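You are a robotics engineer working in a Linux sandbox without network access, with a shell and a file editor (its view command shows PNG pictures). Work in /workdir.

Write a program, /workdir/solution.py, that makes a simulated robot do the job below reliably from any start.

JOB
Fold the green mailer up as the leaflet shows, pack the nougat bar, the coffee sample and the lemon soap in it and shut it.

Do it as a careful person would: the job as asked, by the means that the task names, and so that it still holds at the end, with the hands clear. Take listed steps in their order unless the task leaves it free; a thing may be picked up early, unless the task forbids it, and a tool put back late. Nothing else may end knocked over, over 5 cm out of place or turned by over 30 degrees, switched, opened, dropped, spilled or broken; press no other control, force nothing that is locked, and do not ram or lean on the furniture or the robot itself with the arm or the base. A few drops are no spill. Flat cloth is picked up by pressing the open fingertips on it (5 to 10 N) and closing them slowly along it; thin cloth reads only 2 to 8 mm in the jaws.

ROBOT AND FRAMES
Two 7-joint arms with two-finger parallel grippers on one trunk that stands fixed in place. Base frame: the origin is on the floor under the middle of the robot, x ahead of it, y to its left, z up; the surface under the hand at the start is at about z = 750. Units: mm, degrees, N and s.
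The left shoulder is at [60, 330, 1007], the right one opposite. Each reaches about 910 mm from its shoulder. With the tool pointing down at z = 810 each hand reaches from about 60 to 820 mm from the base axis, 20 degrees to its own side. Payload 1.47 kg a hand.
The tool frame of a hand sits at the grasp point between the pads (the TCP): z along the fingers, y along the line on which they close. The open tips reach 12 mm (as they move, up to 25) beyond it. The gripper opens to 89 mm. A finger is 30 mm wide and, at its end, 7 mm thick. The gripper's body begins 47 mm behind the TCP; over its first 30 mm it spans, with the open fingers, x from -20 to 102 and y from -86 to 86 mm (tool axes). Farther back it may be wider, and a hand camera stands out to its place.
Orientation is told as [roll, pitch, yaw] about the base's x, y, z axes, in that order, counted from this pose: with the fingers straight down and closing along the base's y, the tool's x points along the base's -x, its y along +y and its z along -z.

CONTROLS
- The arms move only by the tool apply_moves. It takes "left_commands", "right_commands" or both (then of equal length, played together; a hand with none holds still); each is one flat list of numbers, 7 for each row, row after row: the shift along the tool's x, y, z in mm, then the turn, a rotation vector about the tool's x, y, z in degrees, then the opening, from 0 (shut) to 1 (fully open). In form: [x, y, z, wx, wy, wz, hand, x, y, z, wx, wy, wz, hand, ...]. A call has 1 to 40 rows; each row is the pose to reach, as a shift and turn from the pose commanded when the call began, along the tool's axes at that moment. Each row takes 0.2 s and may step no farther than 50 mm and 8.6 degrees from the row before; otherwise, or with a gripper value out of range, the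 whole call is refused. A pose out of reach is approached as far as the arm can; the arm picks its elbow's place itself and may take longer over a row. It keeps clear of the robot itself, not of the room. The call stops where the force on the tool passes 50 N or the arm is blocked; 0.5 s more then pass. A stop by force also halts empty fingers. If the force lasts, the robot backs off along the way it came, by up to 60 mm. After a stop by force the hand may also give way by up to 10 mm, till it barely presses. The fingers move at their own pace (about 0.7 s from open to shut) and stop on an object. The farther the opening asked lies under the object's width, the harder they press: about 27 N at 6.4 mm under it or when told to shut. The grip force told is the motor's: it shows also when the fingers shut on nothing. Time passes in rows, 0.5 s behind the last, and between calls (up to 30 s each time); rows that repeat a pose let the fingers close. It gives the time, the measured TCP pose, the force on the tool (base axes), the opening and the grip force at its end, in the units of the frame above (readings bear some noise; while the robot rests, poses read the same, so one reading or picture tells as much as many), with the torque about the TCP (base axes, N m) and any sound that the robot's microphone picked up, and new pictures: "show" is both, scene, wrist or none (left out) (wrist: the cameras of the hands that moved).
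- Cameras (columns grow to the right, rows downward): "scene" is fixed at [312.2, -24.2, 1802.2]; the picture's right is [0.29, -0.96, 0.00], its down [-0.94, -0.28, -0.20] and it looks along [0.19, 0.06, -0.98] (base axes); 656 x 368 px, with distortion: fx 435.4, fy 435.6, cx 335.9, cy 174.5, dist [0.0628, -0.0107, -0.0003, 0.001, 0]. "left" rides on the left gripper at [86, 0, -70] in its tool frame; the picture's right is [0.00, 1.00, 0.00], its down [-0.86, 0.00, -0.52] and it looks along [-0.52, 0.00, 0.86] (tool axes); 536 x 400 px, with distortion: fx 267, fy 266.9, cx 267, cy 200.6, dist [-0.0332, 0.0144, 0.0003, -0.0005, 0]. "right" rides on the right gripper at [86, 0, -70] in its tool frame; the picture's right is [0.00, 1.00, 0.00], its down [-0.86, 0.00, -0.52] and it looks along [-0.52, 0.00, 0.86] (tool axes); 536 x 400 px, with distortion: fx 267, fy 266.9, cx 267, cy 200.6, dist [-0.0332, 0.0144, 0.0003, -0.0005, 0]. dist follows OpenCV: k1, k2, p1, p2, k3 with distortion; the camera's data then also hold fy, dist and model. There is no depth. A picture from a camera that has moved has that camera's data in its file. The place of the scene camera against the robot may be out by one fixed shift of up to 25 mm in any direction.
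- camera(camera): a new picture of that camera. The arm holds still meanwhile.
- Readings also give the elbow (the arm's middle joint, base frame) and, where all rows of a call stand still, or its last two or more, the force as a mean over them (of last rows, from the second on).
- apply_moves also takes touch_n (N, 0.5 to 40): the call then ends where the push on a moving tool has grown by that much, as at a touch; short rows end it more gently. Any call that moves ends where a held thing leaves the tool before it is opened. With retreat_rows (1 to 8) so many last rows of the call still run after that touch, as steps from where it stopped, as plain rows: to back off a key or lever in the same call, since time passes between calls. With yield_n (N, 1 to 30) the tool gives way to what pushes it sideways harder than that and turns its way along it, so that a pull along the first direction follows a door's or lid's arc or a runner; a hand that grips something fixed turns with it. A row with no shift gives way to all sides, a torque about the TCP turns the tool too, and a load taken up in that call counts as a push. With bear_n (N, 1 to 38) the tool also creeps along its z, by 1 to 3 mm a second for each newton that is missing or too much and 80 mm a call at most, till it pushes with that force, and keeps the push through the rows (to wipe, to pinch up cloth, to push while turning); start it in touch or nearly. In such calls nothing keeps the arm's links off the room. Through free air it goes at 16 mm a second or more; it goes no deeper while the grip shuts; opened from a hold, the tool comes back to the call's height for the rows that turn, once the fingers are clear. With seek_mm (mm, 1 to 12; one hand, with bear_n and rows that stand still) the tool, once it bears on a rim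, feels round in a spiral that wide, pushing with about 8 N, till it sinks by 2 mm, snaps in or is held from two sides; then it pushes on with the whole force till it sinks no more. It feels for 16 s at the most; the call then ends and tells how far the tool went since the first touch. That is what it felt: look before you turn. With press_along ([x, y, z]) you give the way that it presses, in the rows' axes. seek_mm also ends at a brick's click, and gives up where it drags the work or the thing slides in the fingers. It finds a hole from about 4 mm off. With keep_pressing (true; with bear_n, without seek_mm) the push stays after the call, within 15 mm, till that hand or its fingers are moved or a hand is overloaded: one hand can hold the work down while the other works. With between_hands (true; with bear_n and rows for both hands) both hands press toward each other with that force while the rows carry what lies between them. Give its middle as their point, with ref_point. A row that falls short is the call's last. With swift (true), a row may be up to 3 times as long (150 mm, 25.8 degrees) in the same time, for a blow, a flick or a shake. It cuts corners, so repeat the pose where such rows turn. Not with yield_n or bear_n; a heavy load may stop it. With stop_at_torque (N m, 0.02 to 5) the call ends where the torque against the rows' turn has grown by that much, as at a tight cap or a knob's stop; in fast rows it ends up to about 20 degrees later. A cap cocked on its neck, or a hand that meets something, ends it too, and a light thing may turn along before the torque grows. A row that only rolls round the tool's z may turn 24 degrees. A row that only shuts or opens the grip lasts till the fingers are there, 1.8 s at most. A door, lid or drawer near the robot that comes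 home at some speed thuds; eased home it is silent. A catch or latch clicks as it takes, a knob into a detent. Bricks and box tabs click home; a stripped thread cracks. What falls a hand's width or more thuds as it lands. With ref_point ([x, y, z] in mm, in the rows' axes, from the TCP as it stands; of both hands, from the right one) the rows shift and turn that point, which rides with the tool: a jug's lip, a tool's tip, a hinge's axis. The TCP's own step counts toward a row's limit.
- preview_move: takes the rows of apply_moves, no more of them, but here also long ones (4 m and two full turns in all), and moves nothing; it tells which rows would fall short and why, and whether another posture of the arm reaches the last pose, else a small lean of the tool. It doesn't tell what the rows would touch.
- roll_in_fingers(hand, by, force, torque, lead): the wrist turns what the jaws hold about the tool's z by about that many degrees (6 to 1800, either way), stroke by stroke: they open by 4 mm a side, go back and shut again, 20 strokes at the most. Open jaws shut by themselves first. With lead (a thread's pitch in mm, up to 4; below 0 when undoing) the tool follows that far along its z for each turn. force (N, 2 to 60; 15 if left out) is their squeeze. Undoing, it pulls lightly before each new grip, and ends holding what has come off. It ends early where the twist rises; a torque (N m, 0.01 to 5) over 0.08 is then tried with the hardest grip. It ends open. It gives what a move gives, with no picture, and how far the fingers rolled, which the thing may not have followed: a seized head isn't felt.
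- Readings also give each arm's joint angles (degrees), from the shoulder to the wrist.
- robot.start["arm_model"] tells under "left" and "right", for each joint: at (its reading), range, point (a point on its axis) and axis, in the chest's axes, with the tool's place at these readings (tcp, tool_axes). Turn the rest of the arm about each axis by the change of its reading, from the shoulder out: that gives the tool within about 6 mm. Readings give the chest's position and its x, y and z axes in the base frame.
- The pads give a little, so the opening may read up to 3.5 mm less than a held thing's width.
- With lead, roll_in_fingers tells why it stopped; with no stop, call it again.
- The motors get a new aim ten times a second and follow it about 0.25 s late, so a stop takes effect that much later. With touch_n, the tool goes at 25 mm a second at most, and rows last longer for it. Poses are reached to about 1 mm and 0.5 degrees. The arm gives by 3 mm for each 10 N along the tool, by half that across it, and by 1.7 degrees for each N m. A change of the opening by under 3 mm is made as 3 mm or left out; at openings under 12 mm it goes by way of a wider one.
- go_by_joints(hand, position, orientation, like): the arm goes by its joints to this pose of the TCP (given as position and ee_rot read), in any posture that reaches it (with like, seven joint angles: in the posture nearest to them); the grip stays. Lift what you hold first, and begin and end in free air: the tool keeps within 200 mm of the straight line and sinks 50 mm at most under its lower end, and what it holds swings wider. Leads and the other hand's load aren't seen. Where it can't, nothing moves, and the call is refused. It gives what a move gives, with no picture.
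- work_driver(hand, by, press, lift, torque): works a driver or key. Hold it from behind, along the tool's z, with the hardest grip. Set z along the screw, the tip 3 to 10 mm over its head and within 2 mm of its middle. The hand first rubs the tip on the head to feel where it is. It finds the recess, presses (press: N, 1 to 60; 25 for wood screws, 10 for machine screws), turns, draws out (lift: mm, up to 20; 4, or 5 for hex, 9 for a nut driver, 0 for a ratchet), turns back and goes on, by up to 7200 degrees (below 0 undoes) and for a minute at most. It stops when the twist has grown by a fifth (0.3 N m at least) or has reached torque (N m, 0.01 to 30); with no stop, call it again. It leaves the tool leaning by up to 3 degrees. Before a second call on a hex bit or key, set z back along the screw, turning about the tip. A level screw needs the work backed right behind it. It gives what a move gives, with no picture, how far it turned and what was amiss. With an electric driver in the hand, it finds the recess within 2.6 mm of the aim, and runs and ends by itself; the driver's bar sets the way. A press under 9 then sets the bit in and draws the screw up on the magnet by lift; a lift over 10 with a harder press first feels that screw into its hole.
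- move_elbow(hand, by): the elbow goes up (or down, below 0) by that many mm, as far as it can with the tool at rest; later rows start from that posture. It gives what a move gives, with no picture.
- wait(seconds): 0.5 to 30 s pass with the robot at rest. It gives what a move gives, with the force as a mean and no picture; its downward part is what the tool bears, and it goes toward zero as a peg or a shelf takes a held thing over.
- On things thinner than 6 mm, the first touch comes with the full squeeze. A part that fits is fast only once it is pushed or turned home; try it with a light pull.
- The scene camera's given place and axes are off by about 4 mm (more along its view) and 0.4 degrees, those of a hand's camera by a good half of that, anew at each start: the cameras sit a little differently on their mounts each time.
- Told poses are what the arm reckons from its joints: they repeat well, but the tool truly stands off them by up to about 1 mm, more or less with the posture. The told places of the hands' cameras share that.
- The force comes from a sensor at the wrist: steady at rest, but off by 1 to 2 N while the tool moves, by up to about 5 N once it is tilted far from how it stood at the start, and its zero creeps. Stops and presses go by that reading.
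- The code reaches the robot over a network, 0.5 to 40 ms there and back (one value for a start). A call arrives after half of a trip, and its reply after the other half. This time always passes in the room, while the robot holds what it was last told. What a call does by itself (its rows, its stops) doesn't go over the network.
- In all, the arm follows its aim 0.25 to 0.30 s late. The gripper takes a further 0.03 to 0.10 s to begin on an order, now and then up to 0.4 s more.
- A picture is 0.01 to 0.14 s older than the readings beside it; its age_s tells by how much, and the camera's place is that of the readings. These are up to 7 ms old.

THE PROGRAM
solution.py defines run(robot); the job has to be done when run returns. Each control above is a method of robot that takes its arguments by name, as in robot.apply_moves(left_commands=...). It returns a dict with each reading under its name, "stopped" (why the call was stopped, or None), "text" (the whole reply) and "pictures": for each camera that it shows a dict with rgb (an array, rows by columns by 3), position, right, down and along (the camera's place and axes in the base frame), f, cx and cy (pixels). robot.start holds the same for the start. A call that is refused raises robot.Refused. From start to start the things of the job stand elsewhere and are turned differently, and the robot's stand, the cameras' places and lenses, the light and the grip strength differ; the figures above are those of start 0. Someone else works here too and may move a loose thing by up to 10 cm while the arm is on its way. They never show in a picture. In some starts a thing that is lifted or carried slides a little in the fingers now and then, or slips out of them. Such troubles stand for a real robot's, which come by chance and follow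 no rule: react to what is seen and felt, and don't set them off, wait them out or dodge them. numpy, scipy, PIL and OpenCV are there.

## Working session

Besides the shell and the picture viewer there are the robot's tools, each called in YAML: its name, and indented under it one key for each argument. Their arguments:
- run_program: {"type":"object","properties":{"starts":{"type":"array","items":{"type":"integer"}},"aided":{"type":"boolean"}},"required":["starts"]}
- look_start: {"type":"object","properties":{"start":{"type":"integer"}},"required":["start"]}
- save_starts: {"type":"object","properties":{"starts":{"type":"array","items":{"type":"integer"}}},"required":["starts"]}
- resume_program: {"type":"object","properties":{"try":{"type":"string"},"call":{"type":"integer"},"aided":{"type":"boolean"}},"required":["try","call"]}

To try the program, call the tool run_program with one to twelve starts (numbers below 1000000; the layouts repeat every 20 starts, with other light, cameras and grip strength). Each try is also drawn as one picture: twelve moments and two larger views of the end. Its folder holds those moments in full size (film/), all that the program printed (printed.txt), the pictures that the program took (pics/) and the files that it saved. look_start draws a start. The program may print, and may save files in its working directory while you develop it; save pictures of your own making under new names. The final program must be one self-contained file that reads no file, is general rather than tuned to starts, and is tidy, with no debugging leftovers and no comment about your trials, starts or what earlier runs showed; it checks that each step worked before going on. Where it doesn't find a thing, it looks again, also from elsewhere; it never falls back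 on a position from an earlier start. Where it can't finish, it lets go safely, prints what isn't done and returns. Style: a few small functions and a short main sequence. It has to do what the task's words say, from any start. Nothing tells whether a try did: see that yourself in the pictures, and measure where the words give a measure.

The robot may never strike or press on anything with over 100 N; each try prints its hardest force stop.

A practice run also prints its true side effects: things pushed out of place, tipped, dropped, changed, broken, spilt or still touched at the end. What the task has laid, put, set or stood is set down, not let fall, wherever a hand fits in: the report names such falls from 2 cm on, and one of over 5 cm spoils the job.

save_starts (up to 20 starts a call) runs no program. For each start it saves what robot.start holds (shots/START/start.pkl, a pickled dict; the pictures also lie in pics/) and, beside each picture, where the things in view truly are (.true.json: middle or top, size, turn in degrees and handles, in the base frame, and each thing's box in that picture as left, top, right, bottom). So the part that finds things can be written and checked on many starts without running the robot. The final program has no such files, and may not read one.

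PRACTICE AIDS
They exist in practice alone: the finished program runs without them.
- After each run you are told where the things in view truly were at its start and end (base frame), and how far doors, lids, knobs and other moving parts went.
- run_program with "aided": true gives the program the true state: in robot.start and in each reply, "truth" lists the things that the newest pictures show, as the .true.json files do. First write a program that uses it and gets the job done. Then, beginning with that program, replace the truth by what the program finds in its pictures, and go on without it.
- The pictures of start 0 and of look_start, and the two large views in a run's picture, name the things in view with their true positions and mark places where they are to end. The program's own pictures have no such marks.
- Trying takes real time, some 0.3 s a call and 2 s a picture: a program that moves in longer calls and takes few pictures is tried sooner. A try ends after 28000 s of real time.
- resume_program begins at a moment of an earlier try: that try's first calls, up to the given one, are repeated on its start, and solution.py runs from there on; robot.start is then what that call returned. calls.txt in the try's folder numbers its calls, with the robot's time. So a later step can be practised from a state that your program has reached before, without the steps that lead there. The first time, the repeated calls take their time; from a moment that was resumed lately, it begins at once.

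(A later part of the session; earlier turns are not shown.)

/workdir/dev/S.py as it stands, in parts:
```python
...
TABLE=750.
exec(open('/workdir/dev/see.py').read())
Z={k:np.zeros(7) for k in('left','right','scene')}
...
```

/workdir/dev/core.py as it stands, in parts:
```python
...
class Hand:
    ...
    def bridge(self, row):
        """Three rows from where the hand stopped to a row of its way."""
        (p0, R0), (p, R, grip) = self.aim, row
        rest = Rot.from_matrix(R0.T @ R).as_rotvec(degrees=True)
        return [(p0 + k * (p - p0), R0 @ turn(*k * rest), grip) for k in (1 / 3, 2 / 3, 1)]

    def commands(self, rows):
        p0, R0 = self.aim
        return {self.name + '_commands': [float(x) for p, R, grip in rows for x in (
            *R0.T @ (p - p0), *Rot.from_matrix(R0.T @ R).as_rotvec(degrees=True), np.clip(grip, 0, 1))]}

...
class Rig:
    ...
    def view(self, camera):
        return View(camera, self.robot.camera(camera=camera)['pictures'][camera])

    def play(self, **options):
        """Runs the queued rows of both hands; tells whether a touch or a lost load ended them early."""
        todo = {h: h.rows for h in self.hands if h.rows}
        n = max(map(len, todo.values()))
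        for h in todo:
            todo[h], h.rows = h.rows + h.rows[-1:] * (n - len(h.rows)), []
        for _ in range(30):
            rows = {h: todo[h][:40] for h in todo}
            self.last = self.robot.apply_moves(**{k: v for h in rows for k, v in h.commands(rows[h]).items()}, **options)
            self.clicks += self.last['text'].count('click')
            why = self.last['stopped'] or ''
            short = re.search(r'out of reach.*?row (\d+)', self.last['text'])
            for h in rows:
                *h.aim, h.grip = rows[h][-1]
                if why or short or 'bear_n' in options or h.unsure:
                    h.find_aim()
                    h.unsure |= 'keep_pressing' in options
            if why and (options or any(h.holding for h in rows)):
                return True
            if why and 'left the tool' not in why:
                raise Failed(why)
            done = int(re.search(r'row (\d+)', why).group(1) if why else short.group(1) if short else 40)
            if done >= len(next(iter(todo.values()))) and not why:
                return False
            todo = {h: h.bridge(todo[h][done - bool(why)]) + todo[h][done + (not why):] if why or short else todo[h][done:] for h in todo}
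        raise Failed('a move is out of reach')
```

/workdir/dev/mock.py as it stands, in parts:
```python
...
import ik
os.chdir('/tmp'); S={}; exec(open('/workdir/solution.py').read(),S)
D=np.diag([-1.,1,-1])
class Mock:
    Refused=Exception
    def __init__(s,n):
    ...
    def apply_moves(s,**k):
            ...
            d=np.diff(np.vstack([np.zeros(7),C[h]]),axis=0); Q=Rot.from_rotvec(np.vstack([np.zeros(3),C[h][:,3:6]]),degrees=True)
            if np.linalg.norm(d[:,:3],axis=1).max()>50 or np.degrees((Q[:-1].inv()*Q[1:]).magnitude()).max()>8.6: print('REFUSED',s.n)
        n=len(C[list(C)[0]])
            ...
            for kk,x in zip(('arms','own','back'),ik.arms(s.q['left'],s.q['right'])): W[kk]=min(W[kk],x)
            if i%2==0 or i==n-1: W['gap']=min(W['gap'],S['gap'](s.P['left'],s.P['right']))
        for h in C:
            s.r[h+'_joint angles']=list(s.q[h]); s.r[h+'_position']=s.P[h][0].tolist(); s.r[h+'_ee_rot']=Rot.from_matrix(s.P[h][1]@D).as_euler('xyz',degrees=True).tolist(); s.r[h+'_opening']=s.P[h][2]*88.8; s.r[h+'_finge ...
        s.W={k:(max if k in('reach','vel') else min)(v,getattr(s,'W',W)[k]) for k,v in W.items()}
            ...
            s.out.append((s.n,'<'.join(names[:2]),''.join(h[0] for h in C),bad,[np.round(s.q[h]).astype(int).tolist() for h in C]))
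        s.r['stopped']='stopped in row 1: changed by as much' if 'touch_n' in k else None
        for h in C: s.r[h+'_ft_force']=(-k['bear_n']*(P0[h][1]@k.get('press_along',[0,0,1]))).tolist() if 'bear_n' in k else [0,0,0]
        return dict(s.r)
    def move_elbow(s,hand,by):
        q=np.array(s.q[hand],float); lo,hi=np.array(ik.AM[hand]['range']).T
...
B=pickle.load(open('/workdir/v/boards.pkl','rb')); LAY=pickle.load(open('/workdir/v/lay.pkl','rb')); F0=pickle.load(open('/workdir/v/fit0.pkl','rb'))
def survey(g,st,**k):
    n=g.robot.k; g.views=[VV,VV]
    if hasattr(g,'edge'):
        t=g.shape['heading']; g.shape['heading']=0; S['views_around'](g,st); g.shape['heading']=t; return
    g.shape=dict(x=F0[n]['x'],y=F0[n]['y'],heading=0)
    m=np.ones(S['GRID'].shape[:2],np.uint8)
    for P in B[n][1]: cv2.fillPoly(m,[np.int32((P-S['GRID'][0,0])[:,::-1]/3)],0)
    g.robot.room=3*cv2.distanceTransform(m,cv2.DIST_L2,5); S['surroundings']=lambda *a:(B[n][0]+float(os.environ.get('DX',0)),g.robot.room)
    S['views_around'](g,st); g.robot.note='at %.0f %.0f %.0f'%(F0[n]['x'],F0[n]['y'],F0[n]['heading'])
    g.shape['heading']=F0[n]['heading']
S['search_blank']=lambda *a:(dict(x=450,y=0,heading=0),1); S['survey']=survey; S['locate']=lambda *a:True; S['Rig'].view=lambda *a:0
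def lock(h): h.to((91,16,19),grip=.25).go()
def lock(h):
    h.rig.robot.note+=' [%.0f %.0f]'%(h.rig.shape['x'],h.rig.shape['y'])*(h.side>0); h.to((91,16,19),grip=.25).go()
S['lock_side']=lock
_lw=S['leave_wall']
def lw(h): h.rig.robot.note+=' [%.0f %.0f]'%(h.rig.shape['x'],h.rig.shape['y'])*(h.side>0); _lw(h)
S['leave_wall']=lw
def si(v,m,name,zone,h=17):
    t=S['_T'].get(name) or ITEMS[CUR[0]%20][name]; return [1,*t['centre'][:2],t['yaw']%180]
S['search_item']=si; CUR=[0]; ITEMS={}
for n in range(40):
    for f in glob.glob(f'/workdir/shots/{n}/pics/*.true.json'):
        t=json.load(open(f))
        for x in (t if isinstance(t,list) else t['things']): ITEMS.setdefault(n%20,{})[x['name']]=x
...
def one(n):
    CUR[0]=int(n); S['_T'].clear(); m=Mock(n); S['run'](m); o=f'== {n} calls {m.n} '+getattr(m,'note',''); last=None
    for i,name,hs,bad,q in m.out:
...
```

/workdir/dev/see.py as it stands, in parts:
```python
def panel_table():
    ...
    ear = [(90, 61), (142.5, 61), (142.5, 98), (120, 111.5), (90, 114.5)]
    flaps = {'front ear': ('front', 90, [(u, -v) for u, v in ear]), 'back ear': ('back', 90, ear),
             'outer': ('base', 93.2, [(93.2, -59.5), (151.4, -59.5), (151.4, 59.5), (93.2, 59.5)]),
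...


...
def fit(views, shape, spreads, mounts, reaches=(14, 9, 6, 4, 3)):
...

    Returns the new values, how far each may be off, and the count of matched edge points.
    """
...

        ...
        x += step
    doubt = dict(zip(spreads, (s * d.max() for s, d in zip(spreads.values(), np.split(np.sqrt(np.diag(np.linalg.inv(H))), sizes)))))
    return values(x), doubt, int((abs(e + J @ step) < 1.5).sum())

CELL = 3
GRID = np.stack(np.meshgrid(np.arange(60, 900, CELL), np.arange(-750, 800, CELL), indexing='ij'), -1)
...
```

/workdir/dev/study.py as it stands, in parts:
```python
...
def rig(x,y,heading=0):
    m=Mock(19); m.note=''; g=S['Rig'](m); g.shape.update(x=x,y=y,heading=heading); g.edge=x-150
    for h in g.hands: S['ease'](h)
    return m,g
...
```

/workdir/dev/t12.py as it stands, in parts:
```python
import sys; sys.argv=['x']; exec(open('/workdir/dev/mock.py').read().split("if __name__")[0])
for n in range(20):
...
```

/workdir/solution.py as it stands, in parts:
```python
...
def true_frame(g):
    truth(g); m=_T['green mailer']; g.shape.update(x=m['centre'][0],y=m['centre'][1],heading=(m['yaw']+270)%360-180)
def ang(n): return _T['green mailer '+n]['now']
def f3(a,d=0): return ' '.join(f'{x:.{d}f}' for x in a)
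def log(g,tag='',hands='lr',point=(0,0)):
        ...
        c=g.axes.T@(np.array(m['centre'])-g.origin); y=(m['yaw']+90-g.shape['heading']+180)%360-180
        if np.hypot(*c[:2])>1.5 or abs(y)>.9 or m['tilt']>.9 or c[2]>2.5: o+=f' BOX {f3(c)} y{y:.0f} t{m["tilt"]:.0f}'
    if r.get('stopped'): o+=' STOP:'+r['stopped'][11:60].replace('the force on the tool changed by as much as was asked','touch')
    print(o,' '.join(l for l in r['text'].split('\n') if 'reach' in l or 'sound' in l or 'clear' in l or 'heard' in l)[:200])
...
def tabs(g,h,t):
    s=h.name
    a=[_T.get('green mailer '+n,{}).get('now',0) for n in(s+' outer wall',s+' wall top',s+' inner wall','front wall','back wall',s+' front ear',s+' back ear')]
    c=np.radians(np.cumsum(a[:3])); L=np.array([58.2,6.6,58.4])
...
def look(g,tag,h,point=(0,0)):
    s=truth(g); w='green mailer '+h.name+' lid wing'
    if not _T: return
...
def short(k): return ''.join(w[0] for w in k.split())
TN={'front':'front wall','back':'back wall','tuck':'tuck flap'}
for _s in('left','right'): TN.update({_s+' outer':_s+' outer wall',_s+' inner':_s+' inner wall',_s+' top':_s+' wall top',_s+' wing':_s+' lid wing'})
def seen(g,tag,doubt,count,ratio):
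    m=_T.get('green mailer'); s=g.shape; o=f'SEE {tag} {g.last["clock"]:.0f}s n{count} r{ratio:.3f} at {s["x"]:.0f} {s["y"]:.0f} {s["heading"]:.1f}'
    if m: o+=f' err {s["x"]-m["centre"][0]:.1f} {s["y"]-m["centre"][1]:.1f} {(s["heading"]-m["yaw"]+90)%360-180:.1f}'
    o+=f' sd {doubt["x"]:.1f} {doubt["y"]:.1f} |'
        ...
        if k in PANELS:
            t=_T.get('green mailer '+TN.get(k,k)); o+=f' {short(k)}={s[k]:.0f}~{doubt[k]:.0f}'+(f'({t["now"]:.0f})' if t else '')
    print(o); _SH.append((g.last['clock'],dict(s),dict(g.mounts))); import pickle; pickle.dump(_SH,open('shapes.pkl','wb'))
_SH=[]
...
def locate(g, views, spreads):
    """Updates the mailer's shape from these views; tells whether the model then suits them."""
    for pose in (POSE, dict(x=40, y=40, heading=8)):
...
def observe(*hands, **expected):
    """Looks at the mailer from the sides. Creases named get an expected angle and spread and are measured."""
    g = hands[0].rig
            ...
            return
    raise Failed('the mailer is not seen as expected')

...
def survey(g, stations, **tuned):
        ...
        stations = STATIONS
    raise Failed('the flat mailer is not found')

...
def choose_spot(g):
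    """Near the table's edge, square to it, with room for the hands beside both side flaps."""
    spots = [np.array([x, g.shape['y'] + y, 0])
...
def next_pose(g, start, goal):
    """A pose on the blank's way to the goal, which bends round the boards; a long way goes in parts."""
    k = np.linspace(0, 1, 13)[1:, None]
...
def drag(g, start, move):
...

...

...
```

```bash
cd /workdir && python3 - <<'E'
s=open('dev/core.py').read()
a=s.index("    def play(self, **options):")
s=s[:a]+'''    def play(self, **options):
        """Runs the queued rows of both hands; tells whether a touch or a lost load ended them early."""
        todo = {h: h.rows for h in self.hands if h.rows}
        n = max(map(len, todo.values()))
        for h in todo:
            todo[h], h.rows = h.rows + h.rows[-1:] * (n - len(h.rows)), []
        for _ in range(20):
            commands = {name: rows for h in todo for name, rows in h.commands(todo[h][:40]).items()}
            self.last = self.robot.apply_moves(**commands, **options)
            self.clicks += self.last['text'].count('click')
            why = self.last['stopped'] or ''
            lost = 'left the tool' in why
            ended = re.search(r'row (\\d+)', why or self.last['text'].partition('out of reach')[2])
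            for h in todo:
                *h.aim, h.grip = todo[h][:40][-1]
                if why or ended or 'bear_n' in options or h.unsure:
                    h.find_aim()
                    h.unsure |= 'keep_pressing' in options
            if why and (any(h.holding for h in todo) if lost else options):
                return True
            if why and not lost:
                raise Failed(why)
            done = int(ended.group(1)) - lost if ended else 40
            if done >= len(todo[h]):
                return False
            todo = {h: h.bridge(todo[h][done]) * bool(ended) + todo[h][done:] for h in todo}
        raise Failed('a move is out of reach')
'''
s=s.replace('''"""Three rows from where the hand stopped to a row of its way."""''','''"""Rows from where the hand stopped to a row of its way."""''').replace("for k in (1 / 3, 2 / 3, 1)]","for k in (.25, .5, .75)]")
open('dev/core.py','w').write(s)
E
cat > dev/prim.py <<'E'


NOSE, HEEL = (15, 0), (-15, 0)      # the edges of the fingertips toward and away from the camera
FIRST, SECOND = (15, 1), (15, -1)   # the corners of the two fingers on the camera's side


def rest(*hands):
    """Takes the hands up and aside, so that their next job starts from a known posture."""
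    for h in hands:
        h.to(list(h.own(*h.home())))
    h.go()
    for h in hands:
        h.ease()


def hold(h, u, v, cam, lean, grip, force, point, z=3, high=130):
    """Comes down from above and keeps the card pressed on the table."""
    h.to((u, v, high), cam=cam, lean=lean, grip=grip, point=point).to((u, v, z + 6), point=point).go()
    h.to(by=(0, 0, -12), step=2).go(touch_n=2)
    h.to(rows=6).go(press=-UP, bear_n=force, keep_pressing=True)


def hold_floor(h):
    hold(h, 44, -4, 0, (20, 0), .4, 30, NOSE)


def let_go(h, z=130):
    h.to(by=(0, 0, 8), step=4).to((None, None, z)).go()


def lift_edge(h, edge, cam, grip=.5):
    """Raises a flat edge a little: one finger lifts it by friction, the other then takes it over lower down."""
    d = np.array([np.cos(np.radians(cam)), np.sin(np.radians(cam)), 0])
    e = np.cross(d, UP)
    w = grip * FULL / 2 + 3.2
    start = np.r_[edge, 0] + w * e - 9 * d
    roll = np.degrees(np.arcsin(5.5 / w)) * -e[:2]
    h.to([*start[:2], 60], cam=cam + 7, lean=(0, 0), grip=grip, point=FIRST).to([*start[:2], 6], point=FIRST).go()
    h.to(by=(0, 0, -11), step=2).go(touch_n=2)
    for _ in range(12):
        if h.force() @ d > -2.5 and (h.tip(FIRST) - start) @ d < 20:
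            h.to(rows=3).go(press=d, bear_n=4)
    h.to(by=13 * UP, lean=list(roll), point=FIRST, step=2, swing=3).go(press=d, bear_n=4)
    h.to(cam=cam, point=FIRST, swing=3).to(cam=cam - 7, point=SECOND, swing=3).go(press=d, bear_n=4)
    return d, roll


def scoop(h, edge, cam):
    """Gets both fingers under a flat edge."""
    d, roll = lift_edge(h, edge, cam)
    h.to(by=15 * UP + 4 * d, lean=list(roll - 25 * d[:2]), point=SECOND, step=2, swing=3).go(press=d, bear_n=4)
    h.to(by=5 * UP + 2 * d, cam=cam, lean=list(-45 * d[:2]), point=SECOND, swing=3).go()


def around(v0, sense, radius, angle, off=1.5):
    """(v, z) of a point on the outer face of a wall that rises from the crease at v0."""
    c, s = np.cos(np.radians(angle)), np.sin(np.radians(angle))
    return v0 + sense * (radius * c + off * s), 1.5 + radius * s - off * c


def crease_back(a, b):
    """Hand a lifts the floor against the back wall that b holds. Then b rocks the floor down, which raises the lid."""
    scoop(a, (45, -114), 90)
    a.to((45, -100, 26), point=NOSE, step=4)
    for t in (15, 30, 45, 60, 72, 85):
        a.to((50, *around(59, -1, 150, t)), point=NOSE, step=10)
    a.go()
    for t in (70, 50, 30):
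        a.to((50, *around(59, -1, 150, t)), point=NOSE, step=20)
    a.to((55, -100, 23), grip=.3, point=NOSE, step=20).go()
    let_go(b, 70)
    b.to((40, *around(59, -1, 48, 60, -3)), lean=(0, 0), grip=.7, point=HEEL)
    for t in (45, 30, 15):
        b.to((40, *around(59, -1, 48, t, -2)), point=HEEL, step=6)
    b.go()
    b.to((40, 12, 0), point=HEEL, step=3).go(touch_n=12)
    b.to(rows=6).go(press=-UP, bear_n=30, keep_pressing=True)


def flatten(h, sense, point):
    """Bears on a wall that leans inward until it lies nearly flat, and keeps it there."""
    for force in (22, 26, 30, 33, *[36] * 8):
        h.to(rows=6).go(press=np.array([0, -.45 * sense, -1]), bear_n=force)
        if h.tip(point)[2] < (18 if sense > 0 else 20):
            break
    h.to(rows=4).go(press=-UP, bear_n=16, keep_pressing=True)


def raise_front(a):
    a.to((56, -82, 25), point=NOSE, step=3)
    for t in (70, 90, 105):
        a.to((54, *around(-59, -1, 42, t)), lean=(4, -40), point=NOSE, step=5)
    a.to((52, *around(-59, -1, 38, 120, 5)), lean=(0, -45), grip=.4, point=HEEL, step=5)
    a.to((52, *around(-59, -1, 45, 133)), lean=(0, -50), point=HEEL, step=3).go()
    flatten(a, -1, HEEL)


def behind(u, radius, angle):
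    """Where the middle of the shut fingertips is when they lie against the back wall or the lid from behind."""
    t = np.radians(angle)
    return u, *around(59, 1, radius, angle, 1.5 + 6.5 * np.sin(t) + 15 * abs(np.cos(t)))


def raise_back(b):
    """Reaches under the raised lid from the side, swings it up, and bears the back wall down toward the floor."""
    b.to((200, 100, 150), cam=180, lean=(30, 0), grip=0)
    b.to((105, behind(0, 203, 26)[1], 140), lean=(75, 0)).to(behind(100, 203, 26)).to(behind(58, 203, 26), step=20).go()
    for t in (40, 55, 70, 85, 100, 110):
        b.to(behind(58, 203, t), step=18)
    b.go()
    b.to((45, *around(59, 1, 175, 110, 8)), lean=(30, 15)).to((10, *around(59, 1, 130, 110, 7)), lean=(10, 25))
    b.to((-45, *around(59, 1, 52, 110, 7)), lean=(6, 30), step=15).go()
    for t in (122, 135):
        b.to((-45, *around(59, 1, 52, t, 4)), step=4)
    b.go()
    flatten(b, 1, (0, 0))


def release_walls(a, b):
    for t in (150, 135, 120, 105, 90):
        a.to((52, *around(-59, -1, 45, t, 1.5 + max(0, 30 * np.sin(np.radians(130 - t))))), point=HEEL, rows=3)
        b.to((-45, *around(59, 1, 50, t, 7)), rows=3)
    a.to(by=(0, -25, 10)).to((60, -100, 90), lean=(0, -20)).to((110, -60, 150), lean=(10, 0))
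    b.to((-30, 90, 44), lean=(15, 30)).to((40, 118, 40), lean=(22, 27)).to((200, 135, 50), lean=(30, 15))
    b.to((210, 20, 150), cam=90, lean=(10, 0)).go()


def fold_ear(h, sense):
    """Sweeps the front (-1) or back (1) ear round till it nearly lies on its wall, as it springs back by half."""
    if sense > 0:
        way, end, back = [(180, 118, 70, 30, 0), (130, 118, 13, 30, 0), (130, 104, 13, 30, 0), (141, 68, 13, 22, 0)], 38, -22
    else:
        way, end, back = [(124, 126, 75, 0, 18), (124, 126, 13, 0, 18), (124, 104, 13, 0, 14), (141, 68, 13, 5, 8)], 32, 8
    way += [(143, 54, 13, 14, 0), (138, 40, 13, 20, 0), (126, 27, 13, 20, 0), (108, 18, 13, 20, 0),
            (80, 18, 17, 20, back / 2), (62, 27, 21, 18, back), (54, end, 21, 18, back)]
    for step, (u, v, z, *lean) in zip([35, 12] + [7] * len(way), way):
        h.to((u, sense * v, z), cam=0, lean=lean, grip=0, step=step)
    h.go()
    h.to((64, sense * 29, 21), step=10).to((130, sense * 27, 18), lean=(20, back / 2), step=10).to((165, sense * 27, 70)).go()


def on_flap(outer, inner, radius):
    """(u, z) on the outer face of the inner wall, for the outer wall's angle and the bend of its top."""
    angles = np.radians(outer + np.array([0, inner / 2, inner, inner - 90]))
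    return (93.2, 1.5) + (58.2, 6.6, radius, 1.5) @ np.c_[np.cos(angles), np.sin(angles)]


def crease_side(h):
    """Pushes the flat side flap's edge inward, so that it buckles where the inner wall begins."""
    lift_edge(h, (213, 0), 180)
    h.to(by=(-4, 0, 8), lean=(0, 0), point=SECOND, step=2, swing=3).go()
    for t in (30, 45, 60, 75, 88):
        u, z = on_flap(0, t, 56) - (0, 11)
        h.to((u, 0 if t > 30 else None, z), cam=180, point=NOSE if t > 30 else SECOND, step=4, swing=3)
    h.go()
    h.to((185, 0, 36), point=NOSE, step=10).to((215, 0, 25), point=NOSE, step=10).to((230, 0, 70), point=NOSE).go()


def close_side(h):
    """One finger raises the outer wall by the inner one and takes that over the ears; both end astride the two."""
    def pose(lean, back):
        return tilted(90, (back, 0, 0), (0, lean, 0))
    h.to((240, 16, 200)).to((240, 16, 120)).to((240, 16, 50), grip=0, **pose(36, 20))
    h.to((222, 16, 16)).to((190, 16, 17), step=8, **pose(42, 22))
    for outer, inner, lean, width in ((0, 62, 45, 0), (8, 78, 45, 0), (25, 80, 50, 30), (45, 80, 54, 58), (62, 82, 54, 62),
                                      (78, 85, 45, 59), (86, 95, 33, 57), (88, 112, 18, 50), (90, 135, 5, 38), (90, 158, 0, 24)):
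        u, z = on_flap(outer, inner, 40 if inner < 130 else 35)
        h.to((u - 3.2 * np.cos(np.radians(lean)), 16, z + 3.2 * np.sin(np.radians(lean))), grip=width / FULL,
             point=(0, -1), step=6, **pose(lean, 38 if outer else 30))
    h.to((91, 16, 26), grip=24 / FULL, rows=5)
    h.limber((3, 2, 1) if h.side * h.rig.shape['y'] > 70 else (1, 2, 3)).go()


def lock_side(h):
    """The fingers pinch the tabs over their slots, then let them drop while the palm bears on the doubled wall."""
    goal = h.rig.clicks + 2
    for force in (22, 22, 28, 28, 34, 34):
        h.to(grip=26 / FULL, rows=2).to(rows=7).go(press=-UP, bear_n=18)
        h.to(rows=4).to(grip=0, rows=3).to(rows=4).go(press=-UP, bear_n=7)
        h.to(by=(np.clip((h.force()[0] + 4) / 3.2, -3, 3), 0, 0), rows=4).go(press=-UP, bear_n=7)
        if h.read('opening') < 11:
            h.to(rows=4).to(grip=13 / FULL).to(rows=4).to(grip=20 / FULL, rows=3).go(press=-UP, bear_n=force)
            h.to(rows=6).go(press=-UP, bear_n=max(32, force + 4))
        if h.rig.clicks >= goal:
            break
    h.to(by=(0, 0, 10), grip=.35, step=4).to(by=(0, -10, 70)).to((190, -20, 170), lean=EXIT).go()
    return h.rig.clicks >= goal

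EXIT = (20, -25)
E
cat > dev/lid.py <<'E'


def on_lid(u, along, off, back):
    """A place along the lid from its hinge and off its inner face, while the lid leans so far behind upright."""
    c, s = np.cos(np.radians(back)), np.sin(np.radians(back))
    return u, 59 + along * s - off * c, 59.5 + along * c + off * s


def hold_wall(h, x, y):
    """Takes the tray by a side wall, which squares it to the hand, and slides it to a new place."""
    grasp = tilted(90, (42, 0, 0))
    h.to((90, -5, 110), grip=.45, **grasp).to((90, -5, 36), step=15).to(grip=0, rows=5).to(rows=2).go()
    if not 5 < h.read('opening') < 14:
        raise Failed('the side wall is not in the fingers')
    h.rig.shape.update(x=x, y=y, heading=0)
    h.to((90, -5, 36), step=8, swing=3, **grasp).go()


def leave_wall(h):
    h.to(grip=.4, rows=3).to(by=(0, 0, 45), step=15).to((150, -10, 130), lean=(0, -20)).go()


def bend_wing(h):
    """Pinches the wing and turns it about its crease, leaning the lid back meanwhile to keep the wrist in reach."""
    def pose(bend, back, out=0):
        t, r = np.radians(bend), 24 + .82 * out
        return dict(at=on_lid(81 + r * np.cos(t), 76 + .57 * out, r * np.sin(t), back), point=NOSE,
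                    **tilted(180, (0, 55, 0), (0, 0, -bend), (-back, 0, 0)))
    h.to(grip=.7, **pose(0, 27, 80)).to(**pose(0, 27), step=15).to(grip=0, rows=5).to(rows=2).go()
    for bend in range(10, 141, 10):
        h.to(**pose(bend, np.interp(bend, (0, 80, 140), (27, 45, 38))), swing=5.5)
    h.go()
    for bend in range(125, 79, -15):
        h.to(**pose(bend, np.interp(bend, (80, 110, 140), (35, 41, 38))))
    h.to(grip=.25, rows=3).to(**pose(80, 35, 70), step=15).go()


def squeeze_wing(h):
    """Forks the lid's edge from behind and squeezes the wing nearly flat on the lid, till it keeps a right angle."""
    def pose(u, off, swing, width):
        return dict(at=on_lid(u, 64, off, 27), point=FIRST, grip=width / FULL, **tilted(180, (0, 55, 0), (0, 0, swing), (-27, 0, 0)))
    h.to(**pose(170, -30, 15, 46)).to(**pose(110, -45, 32, 46)).to(**pose(72, -36, 32, 46), step=15)
    h.to(**pose(72, -5, 32, 46), step=6).to(**pose(60, -5, 14, 36), swing=3).to(**pose(47, -5, 0, 30), swing=3, step=6)
    h.to(**pose(47, -5, 0, 11), rows=4).to(rows=3).go()
    h.rig.last = h.rig.robot.wait(seconds=12)
    h.to(**pose(50, -5, 0, 34), rows=4).to(**pose(100, -8, 10, 40), step=8).to(**pose(160, -10, 10, 40)).go()


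def bend_tuck(h):
    """Pinches the tuck flap by its end and turns it about its crease."""
    def pose(bend, back, radius=14):
        t = np.radians(bend)
        return dict(at=on_lid(35, 115.6 + radius * np.cos(t), radius * np.sin(t), back), **tilted(180, (bend - back, 0, 0)))
    h.to(by=(0, 0, 70), grip=1).to(**pose(0, 22, 75)).to(**pose(0, 22), step=20).to(grip=0, rows=6).to(rows=2).go()
    for bend in range(16, 129, 16):
        h.to(**pose(bend, 22 + .42 * bend), swing=5)
    h.go()
    for bend in (112, 96, 80, 64):
        h.to(**pose(bend, 4 + .56 * bend))
    h.to(grip=.4, rows=3).to(**pose(64, 40, 90), step=20).go()


def lower_lid(h):
    """The rear finger brings the lid down; the front finger bends the tuck flap in behind the front wall."""
    rear = (0, -1)

    def ride(slope, along, width, **options):
        return h.to(on_lid(10, along, -1.5 - 3.2 * np.sin(np.radians(slope)), slope - 90), grip=width / FULL, point=rear, **options)
    h.to((10, 153, 250), cam=0, lean=(0, 0), grip=.9, point=rear).to((10, 153, 150), point=rear, step=20)
    h.to((10, 100, 150), point=rear, step=10).go()
    for slope in (100, 90, 80, 70, 62, 55, 48, 40, 30):
        ride(slope, 95, 76, step=6)
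    h.go()
    for slope, along, width, rows in ((30, 82, 61, 4), (30, 50, 55, 7), (24, 50, 55, 3), (17, 50, 57, 3), (10, 65, 72, 5), (3, 95, 60, 6)):
        ride(slope, along, width, rows=rows).go()
    ride(-1, 95, 60, step=1.5).to(rows=3).go()
    h.to(by=(0, 0, 30), step=5).to(by=(0, 0, 100)).go()
E
cat > dev/flow.py <<'E'


MOUNT = np.array([2, 2, 2.5, .2, .2, .2, .3])
STATIONS = (170, 30, 10), (225, 120, 90), (225, 30, 225)
OUTLINE = np.concatenate(RIMS)[::2, 0, 0, :2]
HAND_ROOM = np.array([(u, v) for u in (-255, -235, 235, 255) for v in range(-40, 41, 10)])


def locate(g, views, spreads):
    """Updates the mailer's shape from these views; tells whether the model then suits them."""
    for pose in (POSE, dict(x=45, y=45, heading=10)):
        loose = {**pose, **spreads}
        shape, count = fit(views, scan(views, g.shape, loose, g.mounts), loose, g.mounts, (8, 5, 4, 3))
        card, bare = overlap(views, shape, g.mounts)
        if count > 40 and bare < .04 * card:
            g.shape = {name: value for name, value in shape.items() if name not in g.mounts}
            return True
    return False


def observe(*hands, **expected):
    """Looks at the mailer from the sides. Creases named get an expected angle and spread and are measured."""
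    g = hands[0].rig
    loose = {name: (g.shape.get(name, 0), spread) for name, spread in (('front', 3), ('back', 3), ('lid', 5))}
    expected = {**loose, **{name.replace('_', ' '): value for name, value in expected.items()}}
    g.shape.update({name: angle for name, (angle, _) in expected.items()})
    for place in ((175, 10, 210), (215, -20, 290)):
        for h in hands:
            h.to((max(h.tip()[0], 110), 10, 200)).to(place, cam=15, lean=(0, 0), grip=1)
        g.play()
        if locate(g, [g.view(h.name) for h in hands], {name: spread for name, (_, spread) in expected.items()}):
            return
    raise Failed('the mailer is not seen as expected')


def views_around(g, stations):
    views = []
    for u, v, cam in stations:
        for h in g.hands:
            h.to((u, v, 270), cam=cam, lean=(0, 0), grip=1)
        g.play()
        views += [g.view(h.name) for h in g.hands]
    return views


def survey(g, stations, **tuned):
    """Finds the flat blank and tunes the named cameras on it; gives the views taken."""
    for _ in range(3):
        g.shape['heading'] = 0
        views = views_around(g, stations)
        found, score = search_blank(views, g.mounts)
        shape, count = fit(views, found, {**POSE, **tuned}, g.mounts)
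        if count > 200 and all(bare < .04 * card for card, bare in (overlap([v], shape, shape) for v in views)):
            g.mounts = {name: shape.pop(name) for name in g.mounts}
            g.shape = shape
            return views
        g.shape.update(found if score > .3 else dict(x=450, y=0))
        stations = STATIONS
    raise Failed('the flat mailer is not found')


def crowding(g, pose, points, margin):
    """How badly points of the flat blank, at this x, y and heading, press on the boards or on the leaflet behind."""
    places = points @ turn(0, 0, pose[2] - 90)[:2, :2].T + pose[:2]
    room = sample(g.room, (places[None, :, ::-1] - GRID[0, 0, ::-1]) / CELL)[0]
    return (np.maximum(margin - np.minimum(room, g.edge + 460 + margin - places[:, 0]), 0) ** 2).sum()


def choose_spot(g):
    """Near the table's edge, square to it, with room for the hands beside both side flaps."""
    spots = [np.array([g.edge + x, g.shape['y'] + y, 0]) for x in range(135, 151, 5) for y in range(-130, 131, 4)]
    return min(spots, key=lambda s: crowding(g, s, np.vstack([OUTLINE, HAND_ROOM]), 38) + .05 * s[1] ** 2 + .1 * (s[0] - 420) ** 2)


def next_pose(g, start, goal):
    """A pose on the blank's way to the goal, which bends round the boards; a long way goes in parts."""
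    k = np.linspace(0, 1, 13)[1:, None]
    ways = [start + k * (goal - start) + np.sin(np.pi * k) * (x, y, t * start[2])
            for x in range(-45, 31, 15) for y in range(-45, 46, 15) for t in (-.3, 0, .3)]
    way = min(ways, key=lambda w: sum(crowding(g, p, OUTLINE, 20) for p in w) + np.square(np.diff(w, axis=0)).sum())
    return way[(abs(way - start) < (60, 60, 36)).all(1)][-1]


def drag(g, start, move):
    """Both hands press on the blank and stroke it by a shift and turn. They go farther than that, as they slip."""
    def stroke(k, z=None, **options):
        g.shape.update(zip(POSE, start + k * move - (0, 0, start[2] + move[2] / 2)))
        for h in g.hands:
            h.to((100, 0, z), cam=0, lean=(0, 0), grip=0, **options)
    for z, step in ((None, 35), (20, 35), (5, 8), (-.5, 2)):
        stroke(-.35, z, step=step)
    g.play()
    for h in g.hands:
        h.to(by=(0, 0, np.clip((h.force()[2] - 8) / 2.5, -3, 3)))
    for k in np.linspace(-.35, 1.35, 11)[1:]:
        stroke(k)
    g.play(touch_n=25)
    for h in g.hands:
        h.to((None, None, 12), step=6).to((150, 0, 200))
    g.play()
    g.shape.update(zip(POSE, start + move))


def look_round(g):
    """Finds the blank, the table's edge and the boards."""
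    g.shape = search_blank([View(*picture) for picture in g.robot.start['pictures'].items()], g.mounts)[0]
    for h in g.hands:
        h.ease()
    g.overview = survey(g, STATIONS, left=MOUNT, right=MOUNT)
    g.edge, g.room = surroundings(g.overview, g.mounts, g.shape['y'])
    g.spot = choose_spot(g)
    rest(*g.hands)


def place_blank(g):
    for _ in range(14):
        survey(g, STATIONS[:1])
        start = np.array([g.shape[k] for k in POSE])
        if (abs(start - g.spot) < (5, 8, 2.5)).all():
            return rest(*g.hands)
        drag(g, start, next_pose(g, start, g.spot) - start)
    raise Failed('the blank does not slide into place')


def sided(h, **expected):
    return {f'{h.name}_{name}': value for name, value in expected.items()}


def by_nearness(g):
    return g.hands if g.shape['y'] > 0 else g.hands[::-1]


def check(g, trouble, **least):
    """Fails unless the creases named were seen bent at least so far."""
    if any(g.shape[name.replace('_', ' ')] < angle for name, angle in least.items()):
        raise Failed(trouble)


def raise_walls(g):
    place_blank(g)
    near, far = by_nearness(g)
    far.to((130, -60, 150), cam=90)
    near.to((100, 60, 150), cam=90).go()
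    hold(near, 0, 106, 90, (0, 12), 1, 20, NOSE, high=90)
    crease_back(far, near)
    raise_front(far)
    near.to(by=(0, 0, 8), step=4).to((60, 40, 110))
    observe(near, front=(150, 12), back=(25, 12), lid=(0, 8))
    check(g, 'the lid has not come off the table', back=15)
    raise_back(near)
    release_walls(far, near)
    rest(near, far)
    observe(near, far, front=(92, 8), back=(88, 8), lid=(-22, 12),
            **{f'{h.name}_{ear}': (-40, 15) for h in g.hands for ear in ('front_ear', 'back_ear')})
    check(g, 'the front and back walls do not stand', front=70, back=70)


def fold_ears(h, other):
    g = h.rig
    hold_floor(other)
    observe(h)
    for sense, ear in ((-1, 'front'), (1, 'back')):
        if g.shape[f'{h.name} {ear} ear'] < 55:
            fold_ear(h, sense)
    observe(h, **sided(h, front_ear=(80, 20), back_ear=(80, 20)))
    let_go(other)
    rest(h, other)
    check(g, f'the {h.name} ears are not folded in', **sided(h, front_ear=55, back_ear=55))


def fold_side(h, other):
    g = h.rig
    observe(h, other)
    hold_floor(other)
    observe(h)
    if g.shape.get(h.name + ' inner', 0) + g.shape.get(h.name + ' top', 0) < 20:
        crease_side(h)
        observe(h, **sided(h, top=(10, 10), inner=(40, 14)))
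    if g.shape[h.name + ' inner'] + g.shape[h.name + ' top'] < 20:
        raise Failed(f'the {h.name} flap has not buckled')
    rest(h)
    close_side(h)
    locked = lock_side(h)
    rest(h)
    let_go(other)
    rest(other)
    if not locked:
        observe(h, other, **sided(h, outer=(45, 20), top=(40, 20), inner=(70, 20)))
        raise Failed(f'the {h.name} wall has not clicked home')
    g.shape.update({f'{h.name} {name}': 90 for name in ('outer', 'top', 'inner', 'front ear', 'back ear')}, front=89, back=89)


def fold_wing(h, other):
    g = h.rig
    observe(h, other)
    x = max(400, g.edge + 85)
    y = min(np.arange(-200, 250, 5), key=lambda y: crowding(g, np.array([x, y, 0]), RIMS[0][:, 0, 0, :2], 45) + .05 * y ** 2)
    rest(h, other)
    hold_wall(other, x, y)
    if g.shape.get(h.name + ' wing', 0) < 45:
        bend_wing(h)
    squeeze_wing(h)
    rest(h)
    leave_wall(other)
    rest(other)
    observe(h, other, lid=(-32, 8), **sided(h, wing=(98, 20)))
    check(g, f'the {h.name} wing is not bent', **sided(h, wing=84))


def fold_tuck(h, other):
    g = h.rig
    rest(h, other)
    hold_wall(other, g.shape['x'], g.shape['y'])
    bend_tuck(h)
    rest(h)
    leave_wall(other)
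    rest(other)
    observe(h, other, lid=(-35, 10), tuck=(64, 20))
    check(g, 'the tuck flap is not bent', tuck=40)


def shut(g):
    left, right = g.hands
    observe(left, right, lid=(g.shape['lid'], 6))
    rest(left, right)
    left.to((170, -20, 130), cam=0).go()
    hold(left, 90.5, -24, 0, (24, 0), .48, 25, HEEL, z=65)
    lower_lid(right)
    let_go(left, 120)
    rest(left, right)
    observe(left, right, lid=(88, 12), tuck=(90, 1), left_wing=(90, 1), right_wing=(90, 1))
    rest(left, right)
    check(g, 'the lid is not shut', lid=83)
E
cat > dev/pack.py <<'E'


PLACES = {'nougat bar': (0, 0, 3, 180), 'coffee sample': (31, 0, 21, 270), 'lemon soap': (-33, 0, 21, 270)}


def sight(g, name):
    """Brings the nearer hand over an item, lined up with it. Looks round anew where it isn't found."""
    views, zone = g.overview, abs(GRID[..., 0] - g.edge - 270) < 260
    for _ in range(9):
        score, x, y, heading = max(search_item(v, g.mounts[v.name], name, zone) for v in views)
        if score < .42:
            rest(*g.hands)
            views = views_around(g, STATIONS)
            rest(*g.hands)
            continue
        h = g.right if y < g.shape['y'] else g.left
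        u, v, _ = h.own(x, y)
        cam = (h.side * (heading - g.shape['heading']) + 25) % 180 + 65
        settled = len(views) == 1 and np.hypot(*(h.tip() - (u, v, 0))[:2]) < 25
        h.to((None, None, max(h.tip()[2], 140))).to((u, v, 140), cam=cam, lean=(0, 0), grip=(SIZES[name][1] + 18) / FULL).go()
        if settled:
            return h
        views = [g.view(h.name)]
    raise Failed(f'the {name} is not found')


def pick(h, width):
    """Feels for what the item lies on and grips just above that; tells whether it is held."""
    h.to((None, None, 34), step=25).go()
    h.to((None, None, -3), step=4).go(touch_n=4)
    if h.tip()[2] < 17:
        h.to(by=(0, 0, 3)).to(grip=(width - 4) / FULL, rows=3).to(rows=3).go()
    return h.read('finger_force') > 8


def carry(h, u, v, z, cam):
    """Takes the held item low to the tray, over its side wall in front of the wing, and down till it rests."""
    h.holding = True
    h.to((None, None, 40), step=12).to((215, -25, 40), cam=cam).to((175, -25, 82)).to((u, -25, 82)).to((u, v, 78))
    if not h.to((u, v, z + 22), step=12).go():
        h.to((u, v, z), step=2).go(touch_n=2.5)
    h.holding = False


def packed(h, name, z):
    """Looks into the tray from above."""
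    g = h.rig
    h.to((None, -25, 150)).to((0, -20, 150), cam=270, grip=1).go()
    inside = (abs((GRID - g.origin[:2]) @ g.axes[:2, :2]) < (62, 38)).all(2)
    return search_item(g.view(h.name), g.mounts[h.name], name, inside, z + 9)[0] > .4


def pack(g, name):
    (u, v, z, cam), width = PLACES[name], SIZES[name][1]
    rest(*g.hands)
    h = sight(g, name)
    if pick(h, width):
        carry(h, h.side * u, v, z, cam)
    over_tray = abs(h.tip()[0]) < 130
    h.to(grip=max(h.grip, (width + 6) / FULL), rows=3).to((None, None, 90), step=15).to((None, None, 150)).go()
    if not (over_tray and packed(h, name, z)):
        raise Failed(f'the {name} is not in the tray')
E
cat > dev/main.py <<'E'


def clear_hands(g):
    """Lets go of whatever is held and takes both hands up, the higher one first."""
    for h in sorted(g.hands, key=lambda h: -h.tip()[2]):
        h.rows, h.holding = [], False
        h.find_aim()
        h.to(grip=min(1, h.read('opening') / FULL + .1), rows=3).to(by=(0, 0, 10), step=4).to((None, None, max(h.tip()[2], 130))).go()
        rest(h)


def attempt(g, step, *args, tries=3):
    for left in range(tries)[::-1]:
        try:
            return step(*args)
        except (Failed, g.robot.Refused) as trouble:
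            print(f'{step.__name__}: {trouble}')
            clear_hands(g)
            if not left:
                raise


def steps(g):
    left, right = g.hands
    yield look_round, g
    yield raise_walls, g
    for step in (fold_ears, fold_side, fold_wing):
        near, far = by_nearness(g)
        yield step, near, far
        yield step, far, near
    yield fold_tuck, right, left
    for name in PLACES:
        yield pack, g, name
    yield shut, g


def run(robot):
    g = Rig(robot)
    try:
        for step in steps(g):
            attempt(g, *step)
    except (Failed, robot.Refused) as trouble:
        print(f'The job is not done: {trouble}')
E
python3 - <<'E'
s=open('/workdir/dev/see.py').read()
a=s.index("    doubt = dict(zip(spreads"); b=s.index("CELL = 3")
s=s[:a]+"    return values(x), int((abs(e + J @ step) < 1.5).sum())\n\n\n"+s[b:]
s=s.replace("Returns the new values, how far each may be off, and the count of matched edge points.","Returns the new values and the count of matched edge points.")
open('/workdir/dev/see.py','w').write(s)
E
cat > dev/dbg.py <<'E'

# ---- dev only
import builtins,sys,pickle,glob
np.set_printoptions(suppress=True,linewidth=200)
_L=open('log.txt','w')
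def print(*a): builtins.print(*a,file=_L,flush=True)
_T={}; _G=[]
def truth(r):
    for t in r.get('truth',[]): _T[t['name']]=t
    return {t['name'] for t in r.get('truth',[])}
def f3(a,d=0): return ' '.join(f'{x:.{d}f}' for x in a)
def short(k): return ''.join(w[0] for w in k.split())
_A={}
def log(g,tag,hands):
    r=g.last; o=f'{tag:16s}{r["clock"]:.0f}s'; seen=truth(r)
    for h in hands: o+=f' |{h.name[0]} {f3(h.tip(),1)} F {f3(h.force(),1)}'+(f' op{h.read("opening"):.1f}/{h.read("finger_force"):.0f}' if h.read('finger_force')>3 else '')
    o+=' |'
    for k,t in sorted(_T.items()):
        if 'now' in t and k in seen and abs(t['now']-_A.get(k,0))>1.2: o+=f' {short(k[13:])}={t["now"]:.0f}'; _A[k]=t['now']
    m=_T.get('green mailer')
    if m:
        c=g.axes.T@(np.array(m['centre'])-g.origin); y=(m['yaw']+90-g.shape['heading']+180)%360-180
        if np.hypot(*c[:2])>2.5 or abs(y)>1.4 or m['tilt']>.9 or c[2]>2.5: o+=f' BOX {f3(c)} y{y:.0f} t{m["tilt"]:.0f}'
    if r.get('stopped'): o+=' touch' if 'as was asked' in r['stopped'] else ' !!STOP:'+r['stopped'][11:110]
    print(o,' '.join(('!!' if 'reach' in l else '')+l.replace('out of reach, approached as far as the arm can: ','') for l in r['text'].split('\n') if 'reach' in l or 'sound' in l or 'heard' in l)[:200])
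class Spy:
    def __init__(s,r): s.r=r; s.start=r.start; s.Refused=r.Refused
    def __getattr__(s,n): return getattr(s.r,n)
    def camera(s,camera):
        r=s.r.camera(camera=camera); truth(r); return r
    def preview_move(s,**k):
        r=s.r.preview_move(**k); print('preview',r['text'][:200].replace('\n',' ')); return r
    def apply_moves(s,**k):
        g=_G[0]; g.last=s.r.apply_moves(**k); f=sys._getframe(2)
        while f.f_code.co_name=='go': f=f.f_back
        log(g,f.f_code.co_name,[h for h in g.hands if h.name+'_commands' in k]); return g.last
TN={'front':'front wall','back':'back wall','tuck':'tuck flap'}
for _s in('left','right'): TN.update({_s+' outer':_s+' outer wall',_s+' inner':_s+' inner wall',_s+' top':_s+' wall top',_s+' wing':_s+' lid wing'})
_fit=fit
def fit(views,shape,spreads,mounts,*a):
    s,count=_fit(views,shape,spreads,mounts,*a); card,bare=overlap(views,s,s)
    m=_T.get('green mailer'); o=f'SEE {"".join(v.name[0] for v in views)} n{count} r{bare/max(card,1):.3f} at {s["x"]:.0f} {s["y"]:.0f} {s["heading"]:.1f}'
    if m: o+=f' err {s["x"]-m["centre"][0]:.1f} {s["y"]-m["centre"][1]:.1f} {(s["heading"]-m["yaw"]+90)%360-180:.1f}'
    for k in spreads:
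        if k in PANELS:
            t=_T.get('green mailer '+TN.get(k,k)); o+=f' {short(k)}={s[k]:.0f}'+(f'({t["now"]:.0f})' if t else '')
    print(o); _SH.append((_G[0].last['clock'],dict(s))); pickle.dump(_SH,open('shapes.pkl','wb'))
    return s,count
_SH=[]
_search=search_item
def search_item(view,mount,name,*a):
    f=_search(view,mount,name,*a); t=_T.get(name)
    if f[0]>.3: print('ITEM',name,view.name,f3([f[0]*100,*f[1:]]),t and f3([*t['centre'],t['yaw'],t['tilt']]))
    return f
def run(robot):
    g=Rig(Spy(robot)); _G[:]=[g]; truth(g.last); first=0
    if g.last['clock']>1:
        F=min(sorted(glob.glob(f'/workdir/runs/{FROM}*/st_*.pkl'))[::-1],key=lambda f:abs(float(f.split('_')[-1][:-4])-g.last['clock'])); print(F)
        first,d,T=pickle.load(open(F,'rb')); _T.update(T); truth(g.last)
        d['overview']=[View(*p) for p in d['overview']]; g.__dict__.update(d)
    try:
        for i,step in enumerate(steps(g)):
            if i<first or i>LAST: continue
            print('==',i,step[0].__name__,g.last['clock'],*[getattr(x,'name',x) for x in step[1:2+(step[1] is g)] if x is not g])
            if i==1: print('edge',g.edge,'goal',g.spot)
            if i and hasattr(g.overview[0],'camera'):
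                pickle.dump((i,dict(shape=g.shape,mounts=g.mounts,edge=g.edge,room=g.room,spot=g.spot,clicks=g.clicks,overview=[(v.name,v.camera) for v in g.overview]),_T),open(f'st_{g.last["clock"]:.1f}.pkl','wb'))
            attempt(g,*step,**({'tries':TRIES} if TRIES and step[0] is not pack else {}))
        print('DONE',g.last['clock'])
    except (Failed,robot.Refused) as e: print('FAILED',e)
E
cat > dev/M <<'E'
#!/bin/bash
# dev build: dev/M [run prefix for checkpoints] [last stage] [tries]; final build: dev/F
cd /workdir; dev/F; (printf "\nFROM='$1'; LAST=${2:-99}; TRIES=${3:-0}\n"; cat dev/dbg.py) >> solution.py; python3 -m py_compile solution.py
E
cat > dev/F <<'E'
#!/bin/bash
cd /workdir/dev; cat core.py see.py prim.py lid.py flow.py pack.py main.py > ../solution.py; python3 -m py_compile ../solution.py
E
chmod +x dev/F
cat > dev/R <<'E'
#!/bin/bash
# brief of the runs with this prefix
for d in /workdir/runs/$1*; do echo "## $(basename $d) $(grep '^==' $d/log.txt | tail -1) $(grep '^edge' $d/log.txt)"; grep "!!\|FAIL\|^DONE\|^[a-z_]*: \|fall short" $d/log.txt | sed 's/|.*|//' | cut -c1-${2:-200} | head -${3:-8}; tail -3 $d/printed.txt; done
E
python3 - <<'E'
s=open('/workdir/dev/mock.py').read()
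s=s.replace("exec(open('/workdir/solution.py').read(),S)","exec(open('/workdir/solution.py').read().split('\\nFROM=')[0],S); exec(open('/workdir/dev/geo.py').read(),S)")
s=s.replace("s.r['stopped']='stopped in row 1: changed by as much' if 'touch_n' in k else None","s.r['stopped']='stopped in row 1: changed by as much' if 'touch_n' in k else None\n        if sys._getframe(3).f_code.co_name=='hold_wall': s.r[h+'_opening']=9")
s=s.replace("    def move_elbow(","""    def preview_move(s,**k):
        import copy; c=copy.copy(s); c.P=copy.deepcopy(s.P); c.q=dict(s.q); c.r=dict(s.r); c.out=[]; c.__dict__.pop('W',0); c.quiet=1; c.apply_moves(**k); W=c.W
        bad=W['arms']<45 or W['reach']>3 or W['own']<20; s.note+='x'*int(bad)
        return {'text':'fall short' if bad else 'ok'}
    def move_elbow(""")
s=s.replace("if np.linalg.norm(d[:,:3],axis=1).max()>50 or np.degrees((Q[:-1].inv()*Q[1:]).magnitude()).max()>8.6: print","if not hasattr(s,'quiet') and (np.linalg.norm(d[:,:3],axis=1).max()>50 or np.degrees((Q[:-1].inv()*Q[1:]).magnitude()).max()>8.6): print")
s=s.replace("if i%2==0 or i==n-1: W['gap']","if i%3==0 or i==n-1: W['gap']")
a=s.index("def survey(g,st"); b=s.index("def si(")
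s=s[:a]+'''def survey(g,st,**k):
    n=g.robot.k
    if hasattr(g,'edge'):
        t=g.shape['heading']; g.shape['heading']=0; S['views_around'](g,st); g.shape['heading']=t; return
    g.shape=dict(x=F0[n]['x'],y=F0[n]['y'],heading=0)
    m=np.ones(S['GRID'].shape[:2],np.uint8)
    for P in B[n][1]: cv2.fillPoly(m,[np.int32((P-S['GRID'][0,0])[:,::-1]/3)],0)
    g.robot.room=3*cv2.distanceTransform(m,cv2.DIST_L2,5); S['surroundings']=lambda *a:(B[n][0]+float(os.environ.get('DX',0)),g.robot.room)
    S['views_around'](g,st); g.robot.note='at %.0f %.0f %.0f'%(F0[n]['x'],F0[n]['y'],F0[n]['heading'])
    g.shape['heading']=F0[n]['heading']; return [VV,VV]
S['search_blank']=lambda *a:(dict(x=450,y=0,heading=0),1); S['survey']=survey; S['locate']=lambda *a:True; S['print']=print; S['View']=lambda *a:0
_lock=S['lock_side']
def lock(h):
    h.rig.robot.note+=' [%.0f %.0f]'%(h.rig.shape['x'],h.rig.shape['y'])*(h.side>0); h.to((92,16,14),grip=.25).go()
    class C(int):
        def __ge__(a,b): return True
    h.rig.clicks=C(0); C.__add__=lambda a,b:a; return _lock(h)
S['lock_side']=lock
if 'SW' in os.environ: S['Hand'].ease.__defaults__=(float(os.environ['SW']),)
if 'EXIT' in os.environ: S['EXIT']=eval(os.environ['EXIT'])
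_lw=S['fold_tuck']
def fold_tuck(h,o): h.rig.robot.note+=' [%.0f %.0f]'%(h.rig.shape['x'],h.rig.shape['y']); _lw(h,o)
S['fold_tuck']=fold_tuck
'''+s[b:]
s=s.replace("t=S['_T'].get(name) or ITEMS","t=ITEMS").replace("S['_T'].clear(); ","").replace("Refused=Exception","Refused=KeyboardInterrupt")
open('/workdir/dev/mock.py','w').write(s)
s=open('/workdir/dev/study.py').read().replace("S['ease'](h)","h.ease()"); open('/workdir/dev/study.py','w').write(s)
E
dev/M; time N=14 VEL=999 python3 dev/mock.py 19 13 17 1 15 11 | cut -c1-150
```

```text
== 19 calls 230 at 432 8 6 [400 -10] [400 0]
 132 close_side:583<fold_side l {'reach': 10, 'margin': 0}
 139 lock_side:598<lock l {'reach': 105, 'margin': 1}
 155 rest:423<fold_wing l {'back': -118}
 169 rest:423<fold_wing r {'back': -118}
 179 rest:423<fold_tuck l {'back': -118}
== 13 calls 230 at 394 215 24 [350 173] [400 80]
 67 fold_ear:550<fold_ears l {'back': -120}
 94 lift_edge:450<crease_side l {'back': -121}
 105 close_side:583<fold_side l {'own': 26, 'margin': 0}
 131 close_side:583<fold_side r {'back': -146}
 155 rest:423<fold_wing r {'back': -116}
 159 hold_wall:613<fold_wing l {'own': 31, 'back': -131}
 161 bend_wing:630<fold_wing r {'own': 35}
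 164 squeeze_wing:645<fold_wing r {'own': 35}
 167 rest:423<fold_wing r {'own': 35}
 168 leave_wall:621<fold_wing l {'own': 31, 'back': -115}
 169 rest:423<fold_wing l {'back': -130}
 172 hold_wall:613<fold_tuck l {'own': 31, 'back': -131}
 174 bend_tuck:655<fold_tuck r {'own': 35, 'reach': 21}
== 17 calls 230 at 426 76 -20 [405 126] [400 0]
 131 close_side:583<fold_side r {'board': 1}
 169 rest:423<fold_wing l {'back': -118}
 177 rest:423<fold_tuck r {'back': -119}
 179 rest:423<fold_tuck l {'back': -118}
== 1 calls 230 at 402 -1 -0 [355 1] [400 0]
 73 observe:708<fold_ears l {'back': -131}
 86 observe:708<fold_ears r {'back': -130}
 104 close_side:583<fold_side l {'own': 36}
 131 close_side:583<fold_side r {'own': 36}
 145 hold_wall:613<fold_wing r {'back': -143}
 155 rest:423<fold_wing r {'back': -120}
 169 rest:423<fold_wing l {'back': -118}
 177 rest:423<fold_tuck r {'back': -119}
 179 rest:423<fold_tuck l {'back': -118}
== 15 calls 242 at 402 -49 111 [340 5] [400 0]
 8 drag:778<place_blank lr {'back': -149}
 9 views_around:719<survey lr {'back': -134}
 12 drag:778<place_blank lr {'back': -139}
 13 views_around:719<survey lr {'back': -129}
 14 drag:770<place_blank lr {'back': -148}
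 74 observe:708<raise_walls lr {'back': -114}
 79 fold_ear:550<fold_ears l {'back': -115}
 85 observe:708<fold_ears l {'back': -145}
 91 observe:708<fold_ears r {'back': -114}
 101 observe:708<fold_side lr {'back': -114}
 109 lift_edge:455<crease_side l {'own': 36}
 111 crease_side:563<fold_side l {'own': 40}
 116 close_side:583<fold_side l {'own': 27}
== 11 calls 236 at 528 61 -11 [490 127] [440 0]
 116 lock_side:598<lock l {'reach': 113, 'margin': 1}
 143 lock_side:598<lock r {'reach': 31, 'margin': 2}
 173 rest:423<fold_wing l {'back': -115}
 178 bend_tuck:655<fold_tuck r {'reach': 5}
 181 rest:423<fold_tuck r {'back': -114}
 183 rest:423<fold_tuck l {'back': -115}
real	0m33.122s
user	1m0.980s
sys	0m0.275s
```

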